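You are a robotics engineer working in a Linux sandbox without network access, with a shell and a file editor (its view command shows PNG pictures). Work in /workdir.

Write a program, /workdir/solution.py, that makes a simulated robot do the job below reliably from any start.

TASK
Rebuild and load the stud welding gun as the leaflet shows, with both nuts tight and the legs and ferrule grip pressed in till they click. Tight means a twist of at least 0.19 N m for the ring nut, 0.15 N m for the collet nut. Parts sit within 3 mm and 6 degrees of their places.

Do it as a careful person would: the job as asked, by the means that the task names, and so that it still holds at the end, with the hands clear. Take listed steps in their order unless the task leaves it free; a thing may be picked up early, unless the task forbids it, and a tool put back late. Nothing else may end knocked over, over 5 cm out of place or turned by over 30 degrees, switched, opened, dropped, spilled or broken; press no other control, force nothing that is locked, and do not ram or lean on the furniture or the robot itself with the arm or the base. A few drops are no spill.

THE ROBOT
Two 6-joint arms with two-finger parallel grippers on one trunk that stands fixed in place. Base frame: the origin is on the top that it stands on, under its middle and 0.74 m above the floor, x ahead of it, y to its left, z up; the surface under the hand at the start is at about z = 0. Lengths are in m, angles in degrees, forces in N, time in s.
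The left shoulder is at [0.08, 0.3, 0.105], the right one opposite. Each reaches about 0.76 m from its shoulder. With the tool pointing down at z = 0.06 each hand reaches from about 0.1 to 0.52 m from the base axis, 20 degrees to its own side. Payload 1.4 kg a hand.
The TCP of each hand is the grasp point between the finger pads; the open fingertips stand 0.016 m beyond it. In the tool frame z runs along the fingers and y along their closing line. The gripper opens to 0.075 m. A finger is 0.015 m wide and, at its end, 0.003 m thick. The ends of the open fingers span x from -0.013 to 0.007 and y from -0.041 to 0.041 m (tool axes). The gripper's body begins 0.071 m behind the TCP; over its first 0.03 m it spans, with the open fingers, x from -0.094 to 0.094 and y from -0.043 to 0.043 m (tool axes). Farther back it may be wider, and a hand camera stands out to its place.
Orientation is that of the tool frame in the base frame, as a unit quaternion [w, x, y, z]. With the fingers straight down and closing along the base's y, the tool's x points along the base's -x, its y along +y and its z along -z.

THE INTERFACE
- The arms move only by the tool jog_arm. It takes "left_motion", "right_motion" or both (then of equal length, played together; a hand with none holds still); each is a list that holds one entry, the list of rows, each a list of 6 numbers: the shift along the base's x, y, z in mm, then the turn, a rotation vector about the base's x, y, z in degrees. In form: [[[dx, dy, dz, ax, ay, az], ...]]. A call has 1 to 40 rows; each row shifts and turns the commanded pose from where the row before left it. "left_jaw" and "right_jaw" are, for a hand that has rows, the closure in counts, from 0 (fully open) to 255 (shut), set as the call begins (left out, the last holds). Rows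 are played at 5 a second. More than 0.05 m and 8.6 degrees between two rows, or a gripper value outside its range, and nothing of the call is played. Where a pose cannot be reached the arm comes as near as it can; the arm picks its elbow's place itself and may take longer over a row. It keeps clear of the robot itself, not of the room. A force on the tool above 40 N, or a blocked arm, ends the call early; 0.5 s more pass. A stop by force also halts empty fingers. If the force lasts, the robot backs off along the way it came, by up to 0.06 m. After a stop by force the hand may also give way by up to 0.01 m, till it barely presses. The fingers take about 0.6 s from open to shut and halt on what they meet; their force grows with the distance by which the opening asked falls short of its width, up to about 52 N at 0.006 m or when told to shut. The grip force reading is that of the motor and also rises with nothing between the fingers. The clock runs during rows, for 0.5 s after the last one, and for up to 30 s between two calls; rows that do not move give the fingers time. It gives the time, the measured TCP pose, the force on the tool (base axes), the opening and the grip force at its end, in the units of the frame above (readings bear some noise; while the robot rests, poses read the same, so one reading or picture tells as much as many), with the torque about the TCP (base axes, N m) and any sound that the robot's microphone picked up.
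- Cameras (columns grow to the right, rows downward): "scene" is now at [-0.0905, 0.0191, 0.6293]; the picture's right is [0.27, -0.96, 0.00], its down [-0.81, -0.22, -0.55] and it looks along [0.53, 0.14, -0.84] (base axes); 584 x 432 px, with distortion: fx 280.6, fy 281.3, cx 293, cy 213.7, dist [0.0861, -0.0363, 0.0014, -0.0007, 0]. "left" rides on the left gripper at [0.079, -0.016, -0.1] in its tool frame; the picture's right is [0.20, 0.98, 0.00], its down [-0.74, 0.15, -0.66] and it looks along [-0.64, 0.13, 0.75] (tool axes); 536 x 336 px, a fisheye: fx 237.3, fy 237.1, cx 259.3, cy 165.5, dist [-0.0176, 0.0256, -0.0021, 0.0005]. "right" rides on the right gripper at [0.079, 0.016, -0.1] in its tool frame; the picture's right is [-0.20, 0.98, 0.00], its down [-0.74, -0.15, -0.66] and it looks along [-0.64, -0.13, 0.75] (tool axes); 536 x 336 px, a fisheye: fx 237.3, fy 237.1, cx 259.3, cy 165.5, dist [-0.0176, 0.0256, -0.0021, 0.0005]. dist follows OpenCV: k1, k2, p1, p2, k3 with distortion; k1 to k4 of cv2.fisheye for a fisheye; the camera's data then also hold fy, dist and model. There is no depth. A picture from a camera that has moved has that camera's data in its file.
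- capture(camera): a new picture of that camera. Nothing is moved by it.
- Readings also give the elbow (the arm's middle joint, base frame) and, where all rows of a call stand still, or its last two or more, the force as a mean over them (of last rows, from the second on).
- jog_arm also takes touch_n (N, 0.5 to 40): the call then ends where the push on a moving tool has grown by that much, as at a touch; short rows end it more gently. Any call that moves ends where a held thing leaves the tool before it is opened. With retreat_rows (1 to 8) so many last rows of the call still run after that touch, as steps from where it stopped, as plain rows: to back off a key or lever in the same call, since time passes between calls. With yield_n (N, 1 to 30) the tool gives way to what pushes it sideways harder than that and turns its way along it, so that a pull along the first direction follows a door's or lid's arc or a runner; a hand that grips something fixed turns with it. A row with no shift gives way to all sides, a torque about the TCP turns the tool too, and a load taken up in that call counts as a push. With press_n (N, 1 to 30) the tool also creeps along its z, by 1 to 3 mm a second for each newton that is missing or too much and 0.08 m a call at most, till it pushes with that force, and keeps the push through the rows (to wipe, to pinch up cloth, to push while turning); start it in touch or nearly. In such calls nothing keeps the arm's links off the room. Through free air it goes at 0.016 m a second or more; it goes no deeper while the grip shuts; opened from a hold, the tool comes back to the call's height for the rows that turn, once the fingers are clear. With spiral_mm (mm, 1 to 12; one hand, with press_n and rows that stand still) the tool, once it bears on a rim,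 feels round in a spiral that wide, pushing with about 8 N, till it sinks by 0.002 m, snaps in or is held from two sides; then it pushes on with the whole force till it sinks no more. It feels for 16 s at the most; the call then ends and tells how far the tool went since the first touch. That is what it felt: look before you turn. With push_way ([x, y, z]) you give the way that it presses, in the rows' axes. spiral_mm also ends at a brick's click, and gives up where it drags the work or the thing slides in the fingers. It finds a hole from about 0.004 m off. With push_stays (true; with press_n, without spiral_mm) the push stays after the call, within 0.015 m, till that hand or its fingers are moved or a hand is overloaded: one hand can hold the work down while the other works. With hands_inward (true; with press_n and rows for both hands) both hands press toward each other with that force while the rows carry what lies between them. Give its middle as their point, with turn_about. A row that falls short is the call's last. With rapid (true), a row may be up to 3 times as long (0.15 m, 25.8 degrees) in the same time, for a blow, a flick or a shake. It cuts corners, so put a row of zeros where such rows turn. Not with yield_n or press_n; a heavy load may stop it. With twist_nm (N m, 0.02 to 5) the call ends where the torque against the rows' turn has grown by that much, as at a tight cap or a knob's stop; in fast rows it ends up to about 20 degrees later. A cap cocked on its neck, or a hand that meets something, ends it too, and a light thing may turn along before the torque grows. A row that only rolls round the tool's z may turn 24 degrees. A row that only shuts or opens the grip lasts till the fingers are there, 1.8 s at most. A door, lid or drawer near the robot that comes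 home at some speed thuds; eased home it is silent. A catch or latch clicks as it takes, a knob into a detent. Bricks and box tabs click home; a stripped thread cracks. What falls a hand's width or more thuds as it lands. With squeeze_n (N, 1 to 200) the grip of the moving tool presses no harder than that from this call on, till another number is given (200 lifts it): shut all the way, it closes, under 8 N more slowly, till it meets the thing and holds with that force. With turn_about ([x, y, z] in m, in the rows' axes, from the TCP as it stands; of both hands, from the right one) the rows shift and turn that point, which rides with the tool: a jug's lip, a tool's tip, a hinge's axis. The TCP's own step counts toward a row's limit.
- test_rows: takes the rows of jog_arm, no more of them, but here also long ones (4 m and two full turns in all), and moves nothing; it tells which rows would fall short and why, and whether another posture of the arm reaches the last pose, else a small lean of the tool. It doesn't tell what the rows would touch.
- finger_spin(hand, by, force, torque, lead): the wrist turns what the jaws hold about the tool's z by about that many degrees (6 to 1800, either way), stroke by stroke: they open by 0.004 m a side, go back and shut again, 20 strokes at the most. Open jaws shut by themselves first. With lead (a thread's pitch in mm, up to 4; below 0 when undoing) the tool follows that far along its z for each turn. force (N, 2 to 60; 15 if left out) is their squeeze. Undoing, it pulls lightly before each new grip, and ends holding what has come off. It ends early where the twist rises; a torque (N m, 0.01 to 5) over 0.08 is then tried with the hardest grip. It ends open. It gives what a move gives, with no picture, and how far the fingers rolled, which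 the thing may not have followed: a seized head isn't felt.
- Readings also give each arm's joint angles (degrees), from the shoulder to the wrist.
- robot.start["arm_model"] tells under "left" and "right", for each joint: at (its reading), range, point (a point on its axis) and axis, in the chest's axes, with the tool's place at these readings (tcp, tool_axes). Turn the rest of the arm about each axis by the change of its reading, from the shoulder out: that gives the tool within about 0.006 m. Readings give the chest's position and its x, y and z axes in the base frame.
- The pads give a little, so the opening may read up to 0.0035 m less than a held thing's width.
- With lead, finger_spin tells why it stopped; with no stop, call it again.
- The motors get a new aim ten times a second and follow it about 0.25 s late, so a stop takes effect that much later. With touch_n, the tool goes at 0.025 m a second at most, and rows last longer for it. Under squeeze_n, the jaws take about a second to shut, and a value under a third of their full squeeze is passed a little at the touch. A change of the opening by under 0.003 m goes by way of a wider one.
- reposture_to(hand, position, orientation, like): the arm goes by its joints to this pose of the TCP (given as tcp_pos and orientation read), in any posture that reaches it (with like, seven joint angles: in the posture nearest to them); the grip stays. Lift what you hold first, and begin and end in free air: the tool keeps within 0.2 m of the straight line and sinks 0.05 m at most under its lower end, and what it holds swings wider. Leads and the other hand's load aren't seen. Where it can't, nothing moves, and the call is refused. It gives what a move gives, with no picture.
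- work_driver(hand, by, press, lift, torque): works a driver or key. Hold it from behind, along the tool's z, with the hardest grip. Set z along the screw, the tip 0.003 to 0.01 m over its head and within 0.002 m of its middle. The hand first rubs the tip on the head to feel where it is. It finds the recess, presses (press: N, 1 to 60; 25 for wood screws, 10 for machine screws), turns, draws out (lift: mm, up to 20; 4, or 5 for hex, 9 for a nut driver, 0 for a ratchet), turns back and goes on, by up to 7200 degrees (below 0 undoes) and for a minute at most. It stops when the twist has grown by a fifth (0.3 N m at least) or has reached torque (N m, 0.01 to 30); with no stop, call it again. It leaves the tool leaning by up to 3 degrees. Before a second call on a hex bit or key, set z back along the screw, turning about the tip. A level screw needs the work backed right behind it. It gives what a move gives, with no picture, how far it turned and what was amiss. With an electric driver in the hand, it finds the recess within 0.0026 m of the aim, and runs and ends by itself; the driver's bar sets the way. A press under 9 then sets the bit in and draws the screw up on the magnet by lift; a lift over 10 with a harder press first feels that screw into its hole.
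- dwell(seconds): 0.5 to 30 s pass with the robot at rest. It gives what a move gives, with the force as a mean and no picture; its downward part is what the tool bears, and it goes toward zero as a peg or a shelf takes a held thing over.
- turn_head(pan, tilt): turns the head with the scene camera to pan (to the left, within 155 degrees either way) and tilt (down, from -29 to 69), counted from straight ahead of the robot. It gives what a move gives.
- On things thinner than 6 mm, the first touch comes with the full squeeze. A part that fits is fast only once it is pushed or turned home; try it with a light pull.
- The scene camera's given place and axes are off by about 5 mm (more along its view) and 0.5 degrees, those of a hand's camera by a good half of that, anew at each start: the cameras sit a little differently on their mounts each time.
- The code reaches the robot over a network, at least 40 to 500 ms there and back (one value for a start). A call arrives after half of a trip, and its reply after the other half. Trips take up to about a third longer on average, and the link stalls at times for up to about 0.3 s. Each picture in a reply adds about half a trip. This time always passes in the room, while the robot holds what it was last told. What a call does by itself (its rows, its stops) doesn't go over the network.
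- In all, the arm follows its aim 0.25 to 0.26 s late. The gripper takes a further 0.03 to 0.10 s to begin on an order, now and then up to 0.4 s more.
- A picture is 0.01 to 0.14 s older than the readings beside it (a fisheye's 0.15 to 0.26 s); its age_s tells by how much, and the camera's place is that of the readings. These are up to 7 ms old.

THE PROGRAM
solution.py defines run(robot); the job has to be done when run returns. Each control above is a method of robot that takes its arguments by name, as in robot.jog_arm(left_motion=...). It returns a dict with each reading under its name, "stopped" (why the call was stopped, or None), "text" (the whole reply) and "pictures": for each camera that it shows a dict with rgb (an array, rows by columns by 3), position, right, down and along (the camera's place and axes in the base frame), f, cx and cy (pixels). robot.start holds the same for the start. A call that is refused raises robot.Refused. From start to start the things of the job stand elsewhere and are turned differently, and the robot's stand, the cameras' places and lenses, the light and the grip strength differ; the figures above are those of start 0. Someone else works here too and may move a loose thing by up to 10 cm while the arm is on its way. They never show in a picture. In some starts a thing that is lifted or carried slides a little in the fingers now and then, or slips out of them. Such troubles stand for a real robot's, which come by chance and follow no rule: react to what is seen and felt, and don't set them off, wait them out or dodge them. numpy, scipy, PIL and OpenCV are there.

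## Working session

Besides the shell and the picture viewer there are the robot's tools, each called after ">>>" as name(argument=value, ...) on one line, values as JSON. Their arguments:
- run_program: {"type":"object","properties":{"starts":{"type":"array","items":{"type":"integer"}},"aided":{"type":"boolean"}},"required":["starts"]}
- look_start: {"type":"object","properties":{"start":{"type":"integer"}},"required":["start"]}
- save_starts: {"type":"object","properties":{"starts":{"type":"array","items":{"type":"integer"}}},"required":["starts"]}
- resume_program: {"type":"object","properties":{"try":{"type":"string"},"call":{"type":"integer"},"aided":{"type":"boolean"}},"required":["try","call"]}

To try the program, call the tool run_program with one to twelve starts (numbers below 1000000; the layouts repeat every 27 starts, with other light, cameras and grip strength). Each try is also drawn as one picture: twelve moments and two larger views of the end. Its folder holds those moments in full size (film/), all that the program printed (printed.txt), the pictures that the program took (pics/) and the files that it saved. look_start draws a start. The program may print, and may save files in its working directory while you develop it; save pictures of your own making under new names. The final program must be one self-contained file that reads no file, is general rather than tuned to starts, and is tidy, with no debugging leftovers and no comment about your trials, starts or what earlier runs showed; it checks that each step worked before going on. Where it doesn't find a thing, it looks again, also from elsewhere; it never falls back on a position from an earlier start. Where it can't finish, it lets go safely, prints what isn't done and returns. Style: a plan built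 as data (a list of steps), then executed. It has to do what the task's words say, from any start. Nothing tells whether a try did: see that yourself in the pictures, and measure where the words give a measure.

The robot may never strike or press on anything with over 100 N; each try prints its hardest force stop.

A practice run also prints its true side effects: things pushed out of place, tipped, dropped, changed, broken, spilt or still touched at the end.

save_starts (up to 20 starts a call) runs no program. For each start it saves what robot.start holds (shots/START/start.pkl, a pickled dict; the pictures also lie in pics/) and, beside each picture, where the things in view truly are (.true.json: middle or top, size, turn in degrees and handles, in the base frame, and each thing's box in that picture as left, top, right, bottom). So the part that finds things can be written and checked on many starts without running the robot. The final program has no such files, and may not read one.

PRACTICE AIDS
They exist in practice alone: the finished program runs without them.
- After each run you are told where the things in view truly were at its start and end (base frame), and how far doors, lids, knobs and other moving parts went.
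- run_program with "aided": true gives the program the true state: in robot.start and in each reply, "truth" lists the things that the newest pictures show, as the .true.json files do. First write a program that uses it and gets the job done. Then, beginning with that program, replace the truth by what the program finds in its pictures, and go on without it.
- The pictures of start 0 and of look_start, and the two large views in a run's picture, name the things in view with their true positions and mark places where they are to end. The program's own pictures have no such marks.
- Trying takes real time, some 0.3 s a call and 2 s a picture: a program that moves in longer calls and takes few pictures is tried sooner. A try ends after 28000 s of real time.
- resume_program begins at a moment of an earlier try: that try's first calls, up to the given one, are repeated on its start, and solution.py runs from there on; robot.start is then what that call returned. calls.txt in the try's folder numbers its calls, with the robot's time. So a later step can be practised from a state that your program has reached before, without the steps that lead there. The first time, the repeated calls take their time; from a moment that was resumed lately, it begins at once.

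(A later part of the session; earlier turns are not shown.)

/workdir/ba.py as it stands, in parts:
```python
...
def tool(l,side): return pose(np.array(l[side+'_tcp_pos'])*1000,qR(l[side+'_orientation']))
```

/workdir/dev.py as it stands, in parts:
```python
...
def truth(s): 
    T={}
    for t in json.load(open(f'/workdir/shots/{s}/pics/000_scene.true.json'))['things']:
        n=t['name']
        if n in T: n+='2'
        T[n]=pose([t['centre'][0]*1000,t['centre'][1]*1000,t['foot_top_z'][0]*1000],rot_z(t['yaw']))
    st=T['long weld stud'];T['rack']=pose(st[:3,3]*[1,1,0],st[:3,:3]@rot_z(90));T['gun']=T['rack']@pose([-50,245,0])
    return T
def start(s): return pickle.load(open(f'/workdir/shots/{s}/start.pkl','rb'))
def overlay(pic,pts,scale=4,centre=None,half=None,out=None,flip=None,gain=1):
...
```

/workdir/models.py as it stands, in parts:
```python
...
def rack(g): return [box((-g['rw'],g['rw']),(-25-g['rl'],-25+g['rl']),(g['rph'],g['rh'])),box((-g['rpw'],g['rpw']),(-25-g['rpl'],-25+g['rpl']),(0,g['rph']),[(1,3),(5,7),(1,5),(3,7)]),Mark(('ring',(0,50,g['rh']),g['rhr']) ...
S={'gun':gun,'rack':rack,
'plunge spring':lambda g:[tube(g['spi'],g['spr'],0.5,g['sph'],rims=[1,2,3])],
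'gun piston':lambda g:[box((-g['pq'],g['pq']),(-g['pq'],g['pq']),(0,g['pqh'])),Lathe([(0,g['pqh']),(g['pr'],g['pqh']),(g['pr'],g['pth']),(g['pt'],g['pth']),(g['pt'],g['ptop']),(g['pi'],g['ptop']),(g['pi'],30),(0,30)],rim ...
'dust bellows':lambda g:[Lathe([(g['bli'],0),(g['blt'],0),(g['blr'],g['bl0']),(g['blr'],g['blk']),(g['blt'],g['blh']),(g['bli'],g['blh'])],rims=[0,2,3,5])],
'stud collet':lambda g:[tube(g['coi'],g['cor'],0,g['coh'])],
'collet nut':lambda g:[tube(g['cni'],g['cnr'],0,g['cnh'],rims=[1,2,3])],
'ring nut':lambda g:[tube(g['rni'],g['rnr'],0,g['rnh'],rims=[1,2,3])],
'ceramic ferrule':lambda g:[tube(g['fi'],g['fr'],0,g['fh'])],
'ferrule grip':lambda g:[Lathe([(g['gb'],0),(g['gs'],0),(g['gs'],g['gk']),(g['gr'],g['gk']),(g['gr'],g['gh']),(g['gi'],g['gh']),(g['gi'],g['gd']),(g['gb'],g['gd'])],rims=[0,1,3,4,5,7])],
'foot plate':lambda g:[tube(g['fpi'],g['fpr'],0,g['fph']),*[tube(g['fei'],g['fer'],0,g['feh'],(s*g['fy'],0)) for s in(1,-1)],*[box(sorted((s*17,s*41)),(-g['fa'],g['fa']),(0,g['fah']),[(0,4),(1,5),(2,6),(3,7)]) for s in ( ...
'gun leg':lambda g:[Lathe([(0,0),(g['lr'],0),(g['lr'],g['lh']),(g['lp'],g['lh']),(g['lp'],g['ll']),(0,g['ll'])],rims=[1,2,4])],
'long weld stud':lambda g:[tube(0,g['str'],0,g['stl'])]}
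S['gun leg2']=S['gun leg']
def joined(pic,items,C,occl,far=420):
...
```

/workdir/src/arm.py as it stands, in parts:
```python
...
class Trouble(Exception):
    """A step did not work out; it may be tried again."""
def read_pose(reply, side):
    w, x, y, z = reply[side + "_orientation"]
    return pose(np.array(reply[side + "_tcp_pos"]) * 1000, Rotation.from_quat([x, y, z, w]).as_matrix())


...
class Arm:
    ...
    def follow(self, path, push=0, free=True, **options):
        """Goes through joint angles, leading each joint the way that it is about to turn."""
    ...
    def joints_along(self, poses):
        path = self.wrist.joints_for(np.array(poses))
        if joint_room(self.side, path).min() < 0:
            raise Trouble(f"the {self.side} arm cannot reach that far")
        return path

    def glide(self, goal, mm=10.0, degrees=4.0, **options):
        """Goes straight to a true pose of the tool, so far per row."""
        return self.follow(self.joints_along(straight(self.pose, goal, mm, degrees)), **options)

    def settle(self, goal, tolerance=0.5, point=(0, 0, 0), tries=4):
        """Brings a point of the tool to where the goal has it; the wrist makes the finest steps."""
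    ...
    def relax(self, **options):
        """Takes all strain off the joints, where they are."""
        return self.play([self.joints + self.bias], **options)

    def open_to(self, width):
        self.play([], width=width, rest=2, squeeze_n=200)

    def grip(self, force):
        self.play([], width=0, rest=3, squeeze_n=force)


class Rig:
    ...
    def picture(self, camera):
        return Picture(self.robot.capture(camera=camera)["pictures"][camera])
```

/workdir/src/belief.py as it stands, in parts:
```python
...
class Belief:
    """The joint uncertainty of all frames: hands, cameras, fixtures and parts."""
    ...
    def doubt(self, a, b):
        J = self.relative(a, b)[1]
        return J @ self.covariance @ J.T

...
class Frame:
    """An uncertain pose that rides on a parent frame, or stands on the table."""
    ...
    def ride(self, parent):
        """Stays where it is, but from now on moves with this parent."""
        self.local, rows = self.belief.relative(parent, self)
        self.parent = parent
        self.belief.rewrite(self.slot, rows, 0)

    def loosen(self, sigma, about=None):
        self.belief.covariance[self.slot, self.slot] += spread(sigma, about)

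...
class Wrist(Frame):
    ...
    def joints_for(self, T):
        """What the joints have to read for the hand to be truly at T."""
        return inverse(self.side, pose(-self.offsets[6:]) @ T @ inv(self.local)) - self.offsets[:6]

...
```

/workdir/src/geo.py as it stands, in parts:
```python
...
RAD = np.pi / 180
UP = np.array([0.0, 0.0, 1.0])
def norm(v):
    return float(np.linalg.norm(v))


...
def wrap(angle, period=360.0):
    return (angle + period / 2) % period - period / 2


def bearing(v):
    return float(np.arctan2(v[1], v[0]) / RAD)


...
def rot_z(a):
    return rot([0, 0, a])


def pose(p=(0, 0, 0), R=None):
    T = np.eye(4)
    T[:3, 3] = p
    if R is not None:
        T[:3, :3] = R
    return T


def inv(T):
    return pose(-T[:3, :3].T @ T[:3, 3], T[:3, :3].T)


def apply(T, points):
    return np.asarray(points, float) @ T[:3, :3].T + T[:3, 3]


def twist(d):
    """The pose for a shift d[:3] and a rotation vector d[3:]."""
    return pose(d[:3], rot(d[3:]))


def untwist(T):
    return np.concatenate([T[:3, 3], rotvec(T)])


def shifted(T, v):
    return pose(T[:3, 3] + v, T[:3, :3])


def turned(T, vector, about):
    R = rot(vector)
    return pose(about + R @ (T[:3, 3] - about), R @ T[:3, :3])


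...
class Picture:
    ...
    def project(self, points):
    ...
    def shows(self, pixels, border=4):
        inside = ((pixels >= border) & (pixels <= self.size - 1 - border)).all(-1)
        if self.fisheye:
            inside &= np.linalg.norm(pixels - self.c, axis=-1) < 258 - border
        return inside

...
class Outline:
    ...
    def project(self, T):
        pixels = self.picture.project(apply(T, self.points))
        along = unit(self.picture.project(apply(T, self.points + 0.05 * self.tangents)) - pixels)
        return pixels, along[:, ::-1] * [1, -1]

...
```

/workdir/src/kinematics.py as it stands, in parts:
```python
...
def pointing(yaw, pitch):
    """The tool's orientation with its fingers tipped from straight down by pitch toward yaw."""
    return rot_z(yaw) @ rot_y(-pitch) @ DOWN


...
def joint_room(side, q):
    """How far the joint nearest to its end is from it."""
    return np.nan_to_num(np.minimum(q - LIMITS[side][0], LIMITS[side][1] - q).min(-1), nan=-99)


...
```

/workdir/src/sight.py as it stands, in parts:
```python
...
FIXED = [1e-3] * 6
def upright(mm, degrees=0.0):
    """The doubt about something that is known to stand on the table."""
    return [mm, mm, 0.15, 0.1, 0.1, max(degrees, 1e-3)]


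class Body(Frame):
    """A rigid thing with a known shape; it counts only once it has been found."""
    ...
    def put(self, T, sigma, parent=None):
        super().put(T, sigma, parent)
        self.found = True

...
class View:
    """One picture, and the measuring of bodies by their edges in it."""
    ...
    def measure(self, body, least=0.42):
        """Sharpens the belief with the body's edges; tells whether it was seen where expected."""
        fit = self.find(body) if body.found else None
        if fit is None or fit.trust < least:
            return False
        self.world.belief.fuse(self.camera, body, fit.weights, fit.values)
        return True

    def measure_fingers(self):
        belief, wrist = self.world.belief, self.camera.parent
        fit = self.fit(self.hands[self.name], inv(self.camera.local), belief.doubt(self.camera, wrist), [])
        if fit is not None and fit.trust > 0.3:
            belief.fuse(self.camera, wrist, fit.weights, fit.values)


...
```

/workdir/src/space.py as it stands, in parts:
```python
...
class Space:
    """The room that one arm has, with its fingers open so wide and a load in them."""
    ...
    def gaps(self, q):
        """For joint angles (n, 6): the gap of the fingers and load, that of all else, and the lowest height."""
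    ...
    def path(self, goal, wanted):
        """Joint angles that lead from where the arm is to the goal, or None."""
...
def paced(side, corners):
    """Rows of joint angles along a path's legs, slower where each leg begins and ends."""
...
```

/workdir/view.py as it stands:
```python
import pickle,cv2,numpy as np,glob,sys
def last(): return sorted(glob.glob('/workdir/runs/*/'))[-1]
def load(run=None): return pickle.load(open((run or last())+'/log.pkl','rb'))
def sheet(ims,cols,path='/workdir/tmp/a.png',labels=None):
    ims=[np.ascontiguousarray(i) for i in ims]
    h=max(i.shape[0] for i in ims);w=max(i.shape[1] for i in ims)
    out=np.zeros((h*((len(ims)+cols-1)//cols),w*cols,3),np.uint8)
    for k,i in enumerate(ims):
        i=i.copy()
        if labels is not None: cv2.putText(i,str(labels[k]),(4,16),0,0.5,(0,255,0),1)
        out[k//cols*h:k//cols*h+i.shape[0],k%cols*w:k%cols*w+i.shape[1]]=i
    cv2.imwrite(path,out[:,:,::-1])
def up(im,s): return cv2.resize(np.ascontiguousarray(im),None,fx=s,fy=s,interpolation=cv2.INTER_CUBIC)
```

```bash
cd /workdir && cat > src/world.py <<'E'
from space import *

# ---------------------------------------------------------------- the bench and what stands on it


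@dataclass
class Kind:
    """A kind of part, and how it is held: across width, with the fingertips so high over its foot."""
    shape: list
    width: float
    tip: float
    period: float = 0
    steepest: float = 35


KINDS = {
    "plunge spring": Kind(SPRING, 17.5, 12),
    "gun piston": Kind(PISTON, 17.7, 42, period=90),
    "ring nut": Kind(RING_NUT, 47.5, 3.5),
    "dust bellows": Kind(BELLOWS, 30, 5),
    "stud collet": Kind(COLLET, 11.6, 25),
    "collet nut": Kind(COLLET_NUT, 26.4, 3.5),
    "long weld stud": Kind(STUD, 7.4, 36, steepest=55),
    "first gun leg": Kind(LEG, 9.8, 82, steepest=55),
    "second gun leg": Kind(LEG, 9.8, 82, steepest=55),
    "foot plate": Kind(FOOT_PLATE, 39.8, 2, period=180),
    "ferrule grip": Kind(GRIP, 30.4, 11.5),
    "ceramic ferrule": Kind(FERRULE, 16.8, 8),
}
IN_RACK = {"long weld stud": (0, 0, 4), "first gun leg": (0, -50, 4), "second gun leg": (0, -100, 4)}


class World:
    def __init__(self, robot):
        self.belief = Belief()
        self.rig = Rig(robot, self.belief)
        self.arms = self.rig.arms
        pictures = {name: Picture(data) for name, data in robot.start["pictures"].items()}
        self.cameras = {"scene": Frame(self.belief, pictures["scene"].given, [4, 4, 6, 0.45, 0.45, 0.45])}
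        for side, arm in self.arms.items():
            mount = inv(read_pose(robot.start, side)) @ pictures[side].given
            self.cameras[side] = Frame(self.belief, mount, [2, 2, 3.5, 0.3, 0.3, 0.3], arm.wrist)
        self.gun, self.rack, self.leaflet, self.wall = (
            Body(self.belief, *entry) for entry in
            (("gun body", GUN), ("rack", RACK), ("leaflet", LEAFLET), ("wall", BACK_WALL)))
        self.parts = {name: Body(self.belief, name, kind.shape) for name, kind in KINDS.items()}
        own = [Body(self.belief, "mast", MAST, np.eye(4))]
        own += [Body(self.belief, "arm foot", ARM_FOOT, pose(SHOULDER[side] * [1, 1, 0])) for side in SIDES]
        self.bodies = [self.gun, self.rack, self.leaflet, self.wall, *own, *self.parts.values()]
        self.first_views = {name: View(self, name, picture) for name, picture in pictures.items()}
        for side in SIDES:
            self.first_views[side].measure_fingers()

    def other(self, arm):
        return self.arms[SIDES[arm.side == "left"]]

    def look(self, camera):
        """Takes a picture and finds the camera's true place from the fixtures that it shows."""
        view = View(self, camera, self.rig.picture(camera))
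        if camera in SIDES:
            view.measure_fingers()
        for fixture in sorted((self.gun, self.rack), key=lambda body: norm(body.position - view.camera.position)):
            view.measure(fixture)
        return view
E
cat > src/grasps.py <<'E'
from world import *

# ---------------------------------------------------------------- choosing how to hold a part

HOVER = 62


def holding(foot, tip, yaw, pitch):
    """The tool's pose for an upright part that stands at foot, the fingertips being tip over it."""
    R = pointing(yaw, pitch)
    on_axis = R @ (1.5 + 4.3 * np.clip(pitch / 22, -1, 1), 0, 15.6 - max(pitch - 30, 0) * 0.15)
    lowest = min((R @ (x, 0, 15.6))[2] for x in (-4.5, 7.5))
    return pose(foot + [-on_axis[0], -on_axis[1], tip - lowest], R)


def outward(arm, point):
    return bearing(point - SHOULDER[arm.side])


@dataclass
class Hold:
    """One way to carry a part: the arm, its pitch, and its yaws at taking and at leaving the part."""
    cost: float
    arm: Arm
    pitch: float
    take: float
    leave: float


def column_costs(space, foot, tip, yaws, pitch, rise):
    """What it costs to have the hand anywhere from a holding pose to rise above it, for each yaw."""
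    lifts = np.linspace(0, rise, 4)
    poses = np.array([holding(foot, tip, yaw, pitch) for yaw in yaws])[:, None].repeat(len(lifts), 1)
    poses[..., 2, 3] += lifts
    q = space.arm.wrist.joints_for(poses)
    costs = np.full(len(yaws), np.inf)
    reached = joint_room(space.arm.side, q).min(1) > 1.8
    if reached.any():
        fine, rest, _ = (gap.reshape(-1, len(lifts)).min(1) for gap in space.gaps(q[reached].reshape(-1, 6)))
        costs[reached] = np.where((fine > 1) & (rest > 5), 20 / (fine + 1).clip(1) + 120 / (rest + 2).clip(1), np.inf)
    return costs + (wrap(yaws - outward(space.arm, foot)) / 45) ** 2


def ways_to_hold(world, part, goal, rise, arms, pitches=None):
    """The ways to take an upright part and bring it to the pose goal from rise above it, best first."""
    kind, holds = KINDS[part.name], []
    for arm in arms:
        taking = Space(world, arm, kind.width + 12, ignore=[part], alone=True)
        leaving = Space(world, arm, kind.width + 7, ignore=[part], alone=True)
        takes = outward(arm, part.position) + np.arange(-100, 101, 10.0)
        turn = bearing(goal[:, 0]) - bearing(part.pose[:, 0])
        if kind.period == 180:
            takes = takes[np.abs(wrap(takes - bearing(part.pose[:, 0]), 180)) < 33]
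        for pitch in pitches or np.arange(0, kind.steepest + 1, 5):
            first = column_costs(taking, part.position, kind.tip, takes, pitch, part.high[2] - kind.tip + 25)
            if not np.isfinite(first).any():
                continue
            if kind.period:
                pairs = [(i, takes[i] + turn + k) for i in np.flatnonzero(np.isfinite(first))
                         for k in np.arange(0, 360, kind.period)]
            else:
                pairs = [(int(first.argmin()), yaw) for yaw in outward(arm, goal[:3, 3]) + np.arange(-100, 101, 10.0)]
            chosen, leaves = (np.array(column) for column in zip(*pairs))
            total = first[chosen] + column_costs(leaving, goal[:3, 3], kind.tip, leaves, pitch, rise)
            best = int(total.argmin())
            if np.isfinite(total[best]):
                holds.append(Hold(total[best] + ((pitch - 10) / 14) ** 2, arm, pitch, takes[chosen[best]], leaves[best]))
    return sorted(holds, key=lambda hold: hold.cost)
E
cat > tmp/devworld.py <<'E'
from grasps import *
import dev
NAMES={'first gun leg':'gun leg','second gun leg':'gun leg2'}
class Fake:
    Refused=ValueError
    def __init__(s,start): s.start=start
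def seed(w,T,noise=2):
    rng=np.random.default_rng(0);n=lambda T,a=1:T@twist(np.r_[rng.normal(size=2)*noise,0,0,0,rng.normal()*a*(noise>0)])
    w.gun.put(n(T['gun'],.5),upright(4,1.5));w.rack.put(n(T['rack'],.5),upright(4,1.5));w.leaflet.put(T['leaflet'],upright(4,1));w.wall.put(T['gun']@pose([447,0,0]),FIXED)
    for name,b in w.parts.items():
        if name in IN_RACK: b.put(pose(IN_RACK[name]),[.5,.5,.3,1,1,1e-3],w.rack)
        else:
            if name in T: b.put(n(T[name],2),upright(4,5 if KINDS[name].period else 0))
E
cat > tmp/reach.py <<'E'
from devworld import *
import time
SEATS={'plunge spring':(0,113,25),'gun piston':(0,105,32),'ring nut':(0,114,60),'dust bellows':(0,130,45),'stud collet':(0,145,30),'collet nut':(0,150,45),'long weld stud':(0,165,30),'first gun leg':(46,92,34),'second gun leg':(-46,92,34),'foot plate':(0,196,24),'ferrule grip':(0,196,28),'ceramic ferrule':(0,206,22)}
for s in range(27):
    t=time.time();w=World(Fake(dev.start(s)));T=dev.truth(s)
    for k in range(s+27,40,27): T={**dev.truth(k),**T}
    seed(w,T,0);out=[]
    for name,(y,z,rise) in SEATS.items():
        b=w.parts[name]
        if not b.found: out.append('?');continue
        goal=w.gun.pose@pose([0,y,z],rot_z(90));h=ways_to_hold(w,b,goal,rise,w.arms.values())
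        out.append('%s%d:%d'%(h[0].arm.side[0],h[0].pitch,h[0].cost) if h else 'NONE')
        b.put(inv(w.gun.pose)@goal,FIXED,w.gun)
    print(s,' '.join('%-7s'%o for o in out),'%.1fs'%(time.time()-t))
E
./py tmp/reach.py
```

```text
0 NONE    l15:6   l10:8   l15:8   l20:9   l20:11  l30:8   l30:7   r30:6   l30:16  l25:11  NONE    2.2s
1 NONE    l20:5   r20:11  l20:8   l25:10  r25:9   r30:10  r25:8   r20:5   l25:7   r35:24  NONE    2.0s
2 NONE    l25:12  l20:11  r35:13  l35:16  NONE    r30:10  r25:8   r20:5   l30:8   r30:11  NONE    1.9s
3 NONE    l25:5   l15:8   l15:7   l20:7   l20:7   l30:9   l20:7   l20:6   l25:13  l35:21  NONE    2.0s
4 NONE    l20:4   l15:9   l15:7   l20:6   l20:9   l30:9   l20:7   l20:6   l25:12  l25:14  NONE    2.2s
5 NONE    l20:5   l10:14  l15:9   l20:7   l20:7   l30:9   l20:7   l20:6   l35:11  l25:14  NONE    2.1s
6 NONE    l15:5   l15:9   l15:9   l20:7   l20:11  l30:8   l45:10  r30:6   r35:12  l25:11  NONE    2.2s
7 NONE    l20:4   l15:11  l15:10  l20:6   l20:8   l30:8   l45:10  r30:6   l25:11  r35:15  NONE    2.1s
8 NONE    l20:5   l15:9   l30:12  r25:8   l20:8   l35:9   r30:10  r25:5   r30:9   r30:14  NONE    2.0s
9 NONE    l35:14  l10:13  l15:7   r35:15  l15:8   l30:8   l30:7   r30:6   l25:10  l25:13  NONE    2.1s
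10 NONE    l15:9   r30:12  l15:7   l20:7   l20:13  l30:8   l45:10  r30:6   NONE    r35:15  NONE    2.1s
11 NONE    l15:5   l10:12  l15:9   l20:11  l15:7   l30:8   l40:9   r25:5   r35:14  l25:12  NONE    2.2s
12 NONE    l15:4   l10:9   l15:6   l20:12  l20:9   l30:8   l35:8   r35:7   NONE    l25:14  NONE    2.1s
13 NONE    l15:4   l10:10  l15:7   l20:6   l15:10  l30:8   l35:8   r35:6   l25:11  l25:12  NONE    2.2s
14 NONE    l20:7   l15:11  l15:7   l20:8   l20:8   l30:8   l45:10  r30:6   l25:11  r35:14  NONE    2.0s
15 NONE    ?       l15:7   l15:6   l20:7   l20:7   l30:8   l30:7   r30:6   NONE    l25:19  NONE    1.8s
16 NONE    r15:7   r10:11  r10:12  r35:16  r15:10  r30:9   r20:7   r20:5   r25:10  r25:11  NONE    2.1s
17 NONE    l20:4   l20:9   l20:8   r25:8   l25:15  r30:10  r25:8   r20:5   r30:8   r30:12  NONE    1.8s
18 NONE    l20:7   l30:15  l15:7   l20:7   l20:7   l30:8   l45:10  r30:6   r35:12  l25:13  NONE    2.1s
19 NONE    l20:5   l15:9   l15:12  r30:8   l20:7   l30:8   l45:10  r30:6   l25:7   l25:11  NONE    2.0s
20 NONE    l15:24  l15:10  l15:10  l20:7   l20:8   l30:9   l45:11  r30:6   r35:9   r35:21  NONE    1.8s
21 NONE    l25:9   l15:11  l15:10  r20:7   l35:18  l30:8   r20:7   r25:5   r30:11  l25:11  NONE    2.3s
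22 NONE    l15:4   l25:11  l15:9   r30:9   l20:8   l30:8   l45:10  r30:6   r35:9   l25:11  NONE    2.0s
23 NONE    l20:5   l15:12  l15:7   l30:13  l20:8   l30:8   l45:10  r30:6   l25:11  l35:19  NONE    2.1s
24 NONE    l15:5   l10:11  l15:12  l30:13  l35:19  l30:8   l40:9   r25:5   r35:21  l25:11  NONE    2.2s
25 NONE    l30:9   l35:21  l20:8   r25:9   l20:8   l30:8   r30:9   r25:5   r30:12  r30:14  NONE    2.2s
26 NONE    l25:9   l15:9   l15:13  r35:20  r25:9   l30:8   r30:9   r25:5   r30:8   l25:11  NONE    2.4s
```

```bash
cd /workdir && cat > src/handling.py <<'E'
from grasps import *

# ---------------------------------------------------------------- taking and leaving parts


def travel(world, arm, goal, width=None):
    """Takes the arm, with its load, clear of everything to a true pose of the tool."""
    q = arm.joints_along([goal])[0]
    load = None if arm.load is None else (arm.load, arm.load.local)
    space = Space(world, arm, max(arm.width, width or 0), load)
    unsure = np.sqrt(np.trace(world.belief.doubt(None, arm.wrist)[:3, :3]))
    way = space.path(q, 22 + unsure) or space.path(q, 10 + unsure / 2)
    if way is None:
        raise Trouble(f"no free way for the {arm.side} arm")
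    options = {} if width is None else dict(width=width, squeeze_n=200)
    if not arm.follow(paced(arm.side, way), **options):
        raise Trouble(f"the {arm.side} arm was stopped on its way")


def grasp_frame(part):
    """The middle of the fingers' contact, with y along their closing line, in the frame of a held part."""
    return pose((0, 0, (KINDS[part.name].tip + part.high[2]) / 2), part.local[:3, :3].T)


def close_on(world, arm, part, force=30):
    arm.grip(force)
    part.ride(arm.wrist)
    arm.load = part
    part.loosen([0.4, 3, 0.4, 2, 1.0, 2], grasp_frame(part))
    centre_in_fingers(part)


def centre_in_fingers(part):
    """Takes in that flat pads hold a round part midway between them, with its axis along their faces."""
    at = apply(part.local, grasp_frame(part)[:3, 3])
    axis = part.local[:3, 2]
    centred = shifted(turned(part.local, np.cross(axis, axis * [1, 0, 1]) / RAD, at), [0, -at[1], 0])
    part.tie(part.parent, centred, [1e3, 0.15, 1e3, 0.3, 1e3, 0.3], grasp_frame(part))


def take(world, part, hold):
    arm, kind = hold.arm, KINDS[part.name]
    take_turn = hold.take - bearing(part.pose[:, 0])

    def grasp(lift=0.0):
        yaw = bearing(part.pose[:, 0]) + take_turn if kind.period == 180 else hold.take
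        return holding(part.position + lift * UP, kind.tip, yaw, hold.pitch)

    clear = part.high[2] - kind.tip
    travel(world, arm, grasp(clear + 25), kind.width + 12)
    if not world.look(arm.side).measure(part):
        raise Trouble(f"the {part.name} is not where it was")
    arm.glide(grasp(clear + 5), 6)
    world.look(arm.side).measure(part)
    arm.settle(grasp(clear + 5), 1.2)
    arm.glide(grasp(1), 3)
    world.look(arm.side).measure(part)
    arm.settle(grasp(), 0.6)
    close_on(world, arm, part)
    arm.glide(shifted(arm.pose, (20 + 18 * (part.name in IN_RACK)) * UP), 4)
    world.look(arm.side).measure(part)


def tool_for(part, goal):
    """The pose of the tool that brings the held part to the goal."""
    if not KINDS[part.name].period:
        goal = turned(goal, UP * wrap(bearing(part.pose[:, 0]) - bearing(goal[:, 0])), goal[:3, 3])
    return goal @ inv(part.local)
E
cat > tmp/harness.py <<'E'
import sys,pickle,traceback,time,os
sys.path[:0]=['/workdir','/workdir/src','/workdir/tmp']
from devworld import *
import sight
np.set_printoptions(precision=2,suppress=True,linewidth=170)
LOG=[];STATE=dict(calls=0,tag='',truth=None,t=0)
class Spy:
    def __init__(s,robot): s._r=robot;s.Refused=robot.Refused;s.start=robot.start;STATE['truth']=robot.start.get('truth')
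    def __getattr__(s,k):
        def f(**kw):
            STATE['calls']+=1;r=getattr(s._r,k)(**kw)
            if r.get('truth'): STATE['truth']=r['truth']
            STATE['t']=r.get('time_s',STATE['t'])
            extra={k:v for k,v in r.items() if not any(x in k for x in ('tcp_pos','orientation','_force','mean force','torque','_width','joint angles','elbow','chest','head pan','time_s','text','pictures','truth','stopped','joints allow','stops so far'))}
            if extra or r.get('stopped'): print('  !',STATE['calls'],k,r.get('stopped') or '',extra)
            return r
        return f
def hook(View):
    _init=View.__init__;_fit=View.fit;_find=View.find
    def init(s,world,name,picture):
        _init(s,world,name,picture)
        s.rec=dict(rgb=picture.rgb,data=(picture.given,picture.f,picture.c,picture.k,picture.fisheye),cam=name,tag=STATE['tag'],call=STATE['calls'],fits=[],t=STATE['t'],truth=STATE['truth'],
            joints={k:a.joints for k,a in world.arms.items()},width={k:a.width for k,a in world.arms.items()},view=s);LOG.append(s.rec)
        if len(LOG)>1: freeze(LOG[-2])
    def fit(s,shape,predicted,doubt,covers):
        f=_fit(s,shape,predicted,doubt,covers)
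        if f is not None: s.rec['fits'].append((getattr(s,'who','fingers'),f.trust,f.outline.project(f.pose)[0],untwist(inv(predicted)@f.pose),f.pose))
        s.who='fingers';freeze(s.rec,True);return f
    def find(s,body,*a,**k): s.who=body.name;return _find(s,body,*a,**k)
    View.__init__,View.fit,View.find=init,fit,find
def freeze(rec,keep=False):
    v=rec.get('view')
    if v is None: return
    if keep or 'camT' not in rec:
        rec['camT']=v.camera.pose;rec['mount']=v.camera.local;rec['poses']={b.name:b.pose for b in v.world.bodies if b.found};rec['wrists']={k:a.pose for k,a in v.world.arms.items()}
        rec['parents']={b.name:getattr(b.parent,'side',getattr(b.parent,'name',None)) for b in v.world.bodies if b.found}
hook(sight.View)
def truths(things):
    T={}
    for t in things:
        n=t['name']
        if n in T: n+='2'
        T[n]=pose([t['centre'][0]*1000,t['centre'][1]*1000,t['foot_top_z'][0]*1000],rot_z(t['yaw']))
    return T
def told(name):
    return [(t['centre'],t['foot_top_z'],t['tilt'],t['yaw']) for t in STATE['truth'] or [] if t['name'] in name]
def checkpoint(w,name,extra=None):
    r=w.rig.robot;w.rig.robot=None;fv=w.first_views;w.first_views=None;rep=w.rig.reply;w.rig.reply={k:v for k,v in rep.items() if k!='pictures'}
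    pickle.dump((w,STATE['calls'],extra),open(f'cp_{name}.pkl','wb'));w.rig.robot=r;w.first_views=fv;print('== checkpoint',name,'call',STATE['calls'],'t',STATE['t'])
def restore(robot,path):
    w,STATE['calls'],extra=pickle.load(open(path,'rb'));w.rig.robot=Spy(robot);return w,extra
def guarded(f):
    def run(robot):
        t=time.time()
        try: f(robot)
        except Exception: print(traceback.format_exc()[-1200:])
        for r in LOG: freeze(r);r.pop('view',None)
        pickle.dump(LOG,open('log.pkl','wb'));print('real %.0f s cpu %.0f s'%(time.time()-t,time.process_time()))
    return run
def tag(t): STATE['tag']=t
E
cat > tmp/show.py <<'E'
import sys
from dev import *
def pic(r):
    p=Picture.__new__(Picture);p.rgb=r['rgb'];p.fisheye=r['data'][4];return p
def full(r):
    g,f,c,k,fe=r['data'];return Picture(dict(right=g[:3,0],down=g[:3,1],along=g[:3,2],position=g[:3,3]/1000,rgb=r['rgb'],f=f[0],fy=f[1],cx=c[0],cy=c[1],dist=k[:5 if not fe else 4],model='fisheye' if fe else None))
def show(L,idx,cols=3,half=(100,75),out=600,dots=True,centre=None,path='/workdir/tmp/a.png'):
    ims=[]
    for i in idx:
        r=L[i];pts=[f[2] for f in r['fits'] if f[0]!='fingers'] if dots else []
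        if r['cam']=='scene': im=overlay(pic(r),pts,centre=(292,216),half=(292,292*half[1]/half[0]),out=out,gain=1.3)
        else: im=overlay(pic(r),pts,centre=centre or (268,135),half=half,out=out,gain=1.3)
        ims.append(im)
    sheet(ims,cols,path,labels=['%d %s %s'%(i,L[i]['cam'],L[i]['tag']) for i in idx])
def table(L,idx=None):
    for i in idx or range(len(L)):
        r=L[i];print(i,r['cam'],r['tag'],r['call'],' '.join('%s:%.2f%s'%(f[0].split()[-1][:6],f[1],np.round(f[3],1).tolist() if f[0]!='fingers' and '-v' in sys.argv else '') for f in r['fits']))
if __name__=='__main__':
    a=[x for x in sys.argv[1:] if x[0]!='-'];run=glob.glob('/workdir/runs/%s*'%a[0])[0] if a and a[0]!='last' else None;L=load(run)
    idx=[j for x in a[1:] for j in (range(int(x.split(':')[0]),min(len(L),int(x.split(':')[1]))) if ':' in x else [int(x)])]
    if '-t' in sys.argv or not idx: table(L,idx)
    if idx: show(L,idx,dots='-n' not in sys.argv,**(dict(half=(260,165),out=620,centre=(260,166)) if '-w' in sys.argv else {}))
E
cat > solution.py <<'E'
import sys
sys.path[:0]=['/workdir/tmp']
from harness import *
from handling import *
def rel(w,b): return untwist(inv(w.gun.pose)@b.pose)
def park(w,arm):
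    s=1 if arm.side=='left' else -1
    travel(w,arm,pose(SHOULDER[arm.side]*[1,1,0]+rot_z(s*50)@[230,0,170],pointing(s*50,10)))
def bring(w,b,hold,xy,z,yaw=0):
    arm=hold.arm;kind=KINDS[b.name]
    travel(w,arm,holding(apply(w.gun.pose,[*xy,z+14]),kind.tip,hold.leave,hold.pitch))
    for dz,tol in ((14,0),(4,1),(4,.5)):
        if tol:
            T=tool_for(b,w.gun.pose@pose([*xy,z+dz],rot_z(rel(w,b)[5]-wrap(rel(w,b)[5]-yaw,kind.period or 360))));print(' settle',arm.settle(T,tol,b.local[:3,3]))
        v=w.look(arm.side);v.measure(b);print(' hover',rel(w,b),np.sqrt(np.diag(w.belief.doubt(w.gun,b))),told(b.name))
def lower(w,b,xy,z,yaw=0,mm=1.5,look=True):
    arm=w.arms[b.parent.side];kind=KINDS[b.name]
    T=tool_for(b,w.gun.pose@pose([*xy,z],rot_z(rel(w,b)[5]-wrap(rel(w,b)[5]-yaw,kind.period or 360))));arm.glide(T,mm,free=False)
    print(' lowered to',z,rel(w,b),'F',w.rig.reply[arm.side+'_force'],arm.strain)
    if look: w.look(arm.side).measure(b);print('   seen',rel(w,b),told(b.name))
def leave(w,b):
    arm=w.arms[b.parent.side];arm.relax();b.ride(w.gun);arm.load=None;arm.open_to(KINDS[b.name].width+7);arm.glide(shifted(arm.pose,25*UP),5)
    w.look(arm.side);print(' left',told(b.name))
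@guarded
def run(robot):
    w=World(Spy(robot));T=truths(robot.start['truth']);st=T['long weld stud'];T['rack']=pose(st[:3,3]*[1,1,0],st[:3,:3]@rot_z(90));T['gun']=T['rack']@pose([-50,245,0]);seed(w,T,1)
    for v in w.first_views.values(): print(v.name,v.measure(w.gun),v.measure(w.rack))
    L,R=w.arms['left'],w.arms['right'];park(w,R)
    for name,z in (('plunge spring',125),('gun piston',125)):
        b=w.parts[name];tag(name)
        hold=ways_to_hold(w,b,w.gun.pose@pose([0,0,z-6]),20,[L])[0];print(name,hold.pitch,hold.take,hold.leave)
        take(w,b,hold);print(' taken',L.width,untwist(b.local),told(name));bring(w,b,hold,(0,0),z)
        if name=='plunge spring': lower(w,b,(0,0),115);leave(w,b);checkpoint(w,'spring')
        else:
            for zz in (119,113,108,104,100,96): lower(w,b,(0,0),zz)
            leave(w,b);checkpoint(w,'piston')
E
```

```text
(no output)
```

>>> run_program(starts=[14], aided=true)

```text
start 14: the program ran to its end; ended at 97 s after 63 calls; force stops 0; side effects: none; picture: runs/011_start14/film.png
truly, at the start (base frame, m): plunge spring middle [0.152, 0.125, 0.011], turned 104.0 degrees; gun piston middle [0.226, 0.306, 0.029], turned -44.0 degrees; dust bellows middle [0.328, 0.258, 0.011], turned -129.0 degrees; stud collet middle [0.329, -0.117, 0.019], turned -42.0 degrees; long weld stud middle [0.38, -0.145, 0.029], turned -90.0 degrees; foot plate middle [0.232, -0.088, 0.006], turned -7.0 degrees; ceramic ferrule middle [0.185, -0.023, 0.008], turned -165.0 degrees; ring nut middle [0.24, 0.252, 0.008], turned -91.0 degrees; collet nut middle [0.232, 0.466, 0.008], turned 163.0 degrees; gun leg middle [0.38, -0.195, 0.063], turned -90.0 degrees; gun leg middle [0.38, -0.245, 0.063],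 turned -90.0 degrees; ferrule grip middle [0.3, -0.347, 0.01], turned -8.0 degrees; leaflet middle [0.556, 0.392, 0.133], turned -75.0 degrees
truly, at the end (base frame, m): gun piston middle [0.33, 0.1, 0.141], turned -90.0 degrees; dust bellows middle [0.328, 0.258, 0.011], turned -129.0 degrees; stud collet middle [0.329, -0.117, 0.019], turned -42.0 degrees; long weld stud middle [0.38, -0.145, 0.029], turned -90.0 degrees; foot plate middle [0.232, -0.088, 0.006], turned -7.0 degrees; ceramic ferrule middle [0.185, -0.023, 0.008], turned -165.0 degrees; ring nut middle [0.24, 0.252, 0.008], turned -91.0 degrees; gun leg middle [0.38, -0.195, 0.063], turned -90.0 degrees; gun leg middle [0.38, -0.245, 0.063], turned -90.0 degrees; ferrule grip middle [0.3, -0.347, 0.01], turned -8.0 degrees; leaflet middle [0.556, 0.392, 0.133], turned -75.0 degrees
0.112], 0, 92.0)]
== checkpoint spring call 27 t 43.7
gun piston 20 42.23655672975843 356.077610903449
  ! 29 pictures  {'taken': ''}
  ! 31 pictures  {'taken': ''}
  ! 33 pictures  {'taken': ''}
  ! 36 pictures  {'taken': ''}
 taken 17.3 [  20.11    0.21   55.47  113.43 -119.59  -19.18] [([0.224, 0.307, 0.047], [0.018, 0.076], 0, -44.0)]
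  ! 38 pictures  {'taken': ''}
 hover [ -1.07   1.38 137.26   1.01  -0.24 -90.76] [0.11 0.28 0.32 0.3  0.11 0.25] [([0.33, 0.101, 0.165], [0.136, 0.194], 0, -90.0)]
 settle True
  ! 42 pictures  {'taken': ''}
 hover [ -0.8   -1.06 128.45  -0.32   0.05 -90.31] [0.09 0.24 0.28 0.26 0.09 0.23] [([0.33, 0.099, 0.157], [0.128, 0.186], 1, -90.0)]
 settle False
  ! 47 pictures  {'taken': ''}
 hover [ -0.24  -0.59 128.16  -0.21   0.06 -90.22] [0.08 0.22 0.25 0.24 0.08 0.22] [([0.331, 0.1, 0.157], [0.127, 0.186], 1, -90.0)]
 lowered to 119 [  0.34   0.12 116.58  -0.18   0.43 -90.01] F [1.1, -1.0, -0.3] [-0.13 -0.86  0.58 -0.34  0.5   0.54]
  ! 49 pictures  {'taken': ''}
   seen [ -0.11  -0.5  116.44  -0.28   0.43 -90.05] [([0.331, 0.1, 0.145], [0.116, 0.174], 1, -89.0)]
 lowered to 113 [ -0.43  -0.19 112.73  -0.23   0.24 -90.16] F [1.9, -2.3, 3.2] [-0.11 -0.67  0.84 -0.61  0.6   0.25]
  ! 51 pictures  {'taken': ''}
   seen [ -0.29   0.01 112.61  -0.14   0.26 -90.11] [([0.331, 0.1, 0.141], [0.112, 0.17], 1, -89.0)]
 lowered to 108 [ -0.08   0.12 112.19  -0.09  -0.1  -90.08] F [1.1, -1.1, 3.4] [-0.1  -0.5   1.63 -1.25  0.49  0.57]
  ! 53 pictures  {'taken': ''}
   seen [ -0.04   0.04 112.35  -0.05  -0.15 -90.08] [([0.331, 0.1, 0.141], [0.112, 0.17], 1, -89.0)]
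 lowered to 104 [ -0.    -0.05 111.92   0.04  -1.16 -89.99] F [1.0, -1.6, 6.1] [-0.07  0.47  1.26 -0.91  0.3   0.38]
  ! 55 pictures  {'taken': ''}
   seen [  0.13  -0.07 112.24   0.07  -1.17 -90.03] [([0.33, 0.101, 0.141], [0.112, 0.17], 1, -89.0)]
 lowered to 100 [  0.25  -0.27 111.71   0.12  -1.42 -90.15] F [-1.2, -0.1, 8.2] [-0.06  1.45  1.99 -1.46  0.26  0.3 ]
  ! 57 pictures  {'taken': ''}
   seen [  0.34  -0.22 112.04   0.1   -1.45 -90.11] [([0.33, 0.101, 0.141], [0.112, 0.17], 1, -89.0)]
 lowered to 96 [  1.28  -0.77 111.92   0.2   -2.28 -90.09] F [-1.1, -0.7, 11.3] [-0.12  1.99  2.23 -1.48  0.39  0.6 ]
  ! 59 pictures  {'taken': ''}
   seen [  0.96  -0.46 112.     0.21  -2.19 -90.07] [([0.33, 0.1, 0.141], [0.112, 0.17], 1, -89.0)]
  ! 63 pictures  {'taken': ''}
 left [([0.33, 0.1, 0.141], [0.112, 0.17], 0, -90.0)]
== checkpoint piston call 63 t 96.2
real 60 s cpu 4 s
```

```bash
cd /workdir && sed -i "s/'stops so far'))}/'stops so far','taken'))}/" tmp/harness.py && grep -v taken\': runs/011_start14/printed.txt | head -20 && ./py tmp/show.py 011 -v | cut -c1-200 && ./py tmp/show.py 011 3:10 12:15 18 19 >/dev/null
```

```text
scene True True
right False True
left True False
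plunge spring 10 -32.44671328658119 -36.35954232491838
 taken 16.8 [   7.24    0.18   29.24 -162.25  -67.54   13.61] [([0.152, 0.123, 0.032], [0.021, 0.044], 1, 105.0)]
 hover [ -0.49  -0.27 138.11  -1.06   0.22  98.65] [0.24 0.32 0.41 0.41 0.36 0.31] [([0.33, 0.099, 0.149], [0.138, 0.161], 2, 101.0)]
 settle True
 hover [ -0.33  -0.39 127.91   0.15   0.29  98.67] [0.22 0.28 0.37 0.36 0.31 0.31] [([0.33, 0.099, 0.139], [0.127, 0.151], 3, 101.0)]
 settle True
 hover [  0.37  -0.2  128.66  -0.09   0.05  98.69] [0.2  0.26 0.35 0.33 0.28 0.31] [([0.331, 0.099, 0.14], [0.128, 0.151], 3, 101.0)]
 lowered to 115 [  0.1    0.29 114.11   0.12   0.11  98.74] F [1.8, -0.9, 1.7] [-0.06 -0.68  0.48 -0.38  0.02  0.01]
   seen [  0.06   0.01 114.09   0.08   0.11  98.74] [([0.33, 0.1, 0.125], [0.114, 0.137], 3, 101.0)]
 left [([0.329, 0.101, 0.101], [0.09, 0.112], 0, 92.0)]
== checkpoint spring call 27 t 43.7
gun piston 20 42.23655672975843 356.077610903449
 taken 17.3 [  20.11    0.21   55.47  113.43 -119.59  -19.18] [([0.224, 0.307, 0.047], [0.018, 0.076], 0, -44.0)]
 hover [ -1.07   1.38 137.26   1.01  -0.24 -90.76] [0.11 0.28 0.32 0.3  0.11 0.25] [([0.33, 0.101, 0.165], [0.136, 0.194], 0, -90.0)]
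 settle True
 hover [ -0.8   -1.06 128.45  -0.32   0.05 -90.31] [0.09 0.24 0.28 0.26 0.09 0.23] [([0.33, 0.099, 0.157], [0.128, 0.186], 1, -90.0)]
 settle False
0 scene  0 body:0.72[-2.2, 3.6, 0.6, 0.2, -0.0, -0.4] rack:0.67[-3.7, -2.3, 0.8, -0.1, 0.0, 1.1]
1 right  0 finger:0.82 rack:0.76[12.3, 5.8, 5.1, 1.6, -2.9, -2.9]
2 left  0 finger:0.78 body:0.68[-10.9, 1.0, 3.7, -1.4, -0.1, -2.5]
3 left plunge spring 3 finger:0.47 body:0.69[4.1, -8.9, 3.1, 0.0, -0.2, -0.2] rack:0.67[2.8, -0.2, -0.0, 0.0, 0.0, -0.1] spring:0.68[1.6, -1.6, 0.1, 0.1, 0.1, -0.1]
4 left plunge spring 5 finger:0.47 body:0.71[1.0, 1.3, -0.0, -0.0, -0.0, 0.1] rack:0.71[0.8, -0.0, 0.1, 0.0, -0.0, -0.1] spring:0.68[0.2, -0.2, 0.0, 0.0, 0.1, -0.1]
5 left plunge spring 8 finger:0.43 body:0.69[-0.3, -1.2, -0.5, -0.1, -0.0, -0.2] rack:0.73[0.3, -0.4, 0.1, -0.0, -0.0, -0.2] spring:0.66[-0.2, 0.1, -0.4, -0.1, 0.1, 0.0]
6 left plunge spring 14 finger:0.41 body:0.68[0.7, 0.6, 0.1, -0.1, -0.0, 0.1] rack:0.60[0.6, -0.1, -0.2, 0.0, 0.0, -0.0] spring:0.64[0.0, -0.3, 0.3, -0.4, 0.4, -0.0]
7 left plunge spring 16 finger:0.42 body:0.68[-0.8, -1.5, -0.0, -0.1, 0.3, -0.5] rack:0.78[-0.4, 1.3, 0.3, -0.1, -0.0, -0.2] spring:0.62[-0.0, -0.0, -0.1, 0.1, 0.1, -0.0]
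8 left plunge spring 19 finger:0.43 body:0.68[0.2, 0.4, -0.1, 0.0, 0.1, 0.1] rack:0.79[0.1, 0.1, 0.2, -0.1, -0.0, 0.0] spring:0.60[-0.0, -0.0, -0.0, 0.0, 0.1, -0.0]
9 left plunge spring 21 finger:0.44 body:0.68[0.2, 0.0, 0.2, 0.0, -0.0, -0.0] rack:0.78[0.0, -0.1, 0.2, -0.0, -0.0, -0.0] spring:0.60[-0.1, -0.0, -0.1, 0.0, 0.1, -0.0]
10 left plunge spring 23 finger:0.43 body:0.70[0.1, 0.2, -0.0, -0.0, 0.0, 0.0] rack:0.79[0.0, -0.1, 0.2, -0.0, -0.0, -0.0] spring:0.52[-0.0, -0.0, -0.0, -0.0, 0.1, -0.0]
11 left plunge spring 27 finger:0.55 body:0.67[0.5, 0.5, -0.1, 0.0, 0.0, 0.1] rack:0.80[0.1, 0.0, 0.2, -0.0, -0.0, 0.0]
12 left gun piston 29 finger:0.58 body:0.75[0.1, 3.2, -2.2, 0.6, -0.1, -0.1] piston:0.68[2.1, 0.5, -0.0, 0.1, -0.0, -0.3]
13 left gun piston 31 finger:0.57 body:0.72[-0.7, -0.1, -0.5, 0.1, 0.1, -0.2] piston:0.62[-0.3, -0.3, -0.1, 0.1, 0.0, -0.1]
14 left gun piston 33 finger:0.57 body:0.74[-0.4, 0.1, -0.3, 0.1, -0.0, -0.1] piston:0.58[0.2, 0.0, -0.1, 0.1, 0.1, -0.2]
15 left gun piston 36 finger:0.45 body:0.76[0.7, 0.4, 0.5, 0.0, -0.1, 0.1] piston:0.62[-0.2, 0.5, 0.2, 0.7, 0.1, -0.1]
16 left gun piston 38 finger:0.46 body:0.68[0.6, -2.1, -0.5, -0.5, 0.1, -0.2] rack:0.83[0.1, 0.3, -0.3, 0.1, -0.0, 0.0] piston:0.56[0.3, 0.0, -0.1, -0.1, -0.3, -0.0]
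17 left gun piston 42 finger:0.48 body:0.66[0.5, 0.9, 0.2, -0.0, 0.1, 0.1] rack:0.81[0.7, 0.3, -0.0, 0.0, -0.1, 0.1] piston:0.55[0.1, 0.1, -0.1, -0.0, -0.1, 0.0]
18 left gun piston 47 finger:0.49 body:0.67[0.3, 0.0, 0.2, -0.0, 0.0, 0.0] rack:0.82[0.3, 0.1, 0.1, -0.0, -0.1, 0.0] piston:0.53[0.1, 0.0, -0.1, -0.1, -0.1, 0.0]
19 left gun piston 49 finger:0.49 body:0.66[0.3, 0.7, 0.1, 0.0, 0.1, 0.1] rack:0.81[0.5, 0.2, 0.0, 0.0, -0.1, 0.1] piston:0.52[0.0, 0.0, -0.0, -0.1, -0.0, 0.1]
20 left gun piston 51 finger:0.49 body:0.66[-0.2, -0.3, 0.1, -0.1, 0.1, -0.1] rack:0.82[0.0, -0.0, 0.1, -0.0, -0.0, -0.0] piston:0.53[0.0, 0.0, -0.0, 0.0, 0.0, -0.0]
21 left gun piston 53 finger:0.49 body:0.66[-0.1, 0.0, -0.1, -0.0, 0.0, -0.0] rack:0.81[0.1, 0.1, -0.1, 0.0, -0.0, 0.0] piston:0.52[0.0, 0.1, -0.0, 0.0, 0.0, -0.0]
22 left gun piston 55 finger:0.50 body:0.65[-0.3, -0.1, -0.3, -0.0, 0.1, 0.0] rack:0.82[0.3, 0.1, -0.1, 0.0, -0.0, 0.0] piston:0.54[0.0, 0.0, -0.0, -0.0, -0.0, -0.0]
23 left gun piston 57 finger:0.51 body:0.65[-0.2, -0.1, -0.3, -0.0, 0.0, -0.0] rack:0.81[0.0, 0.1, -0.2, 0.0, -0.0, 0.0] piston:0.55[0.0, 0.0, -0.0, -0.0, -0.0, 0.0]
24 left gun piston 59 finger:0.51 body:0.67[0.3, -0.5, -0.1, -0.1, -0.0, -0.0] rack:0.82[0.2, 0.1, -0.1, 0.0, -0.0, 0.0] piston:0.56[0.0, -0.0, -0.0, -0.0, -0.0, 0.0]
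25 left gun piston 63 finger:0.54 body:0.67[0.0, 0.4, 0.1, 0.0, 0.0, -0.0] rack:0.83[0.1, 0.0, 0.0, 0.0, -0.1, -0.0]
```

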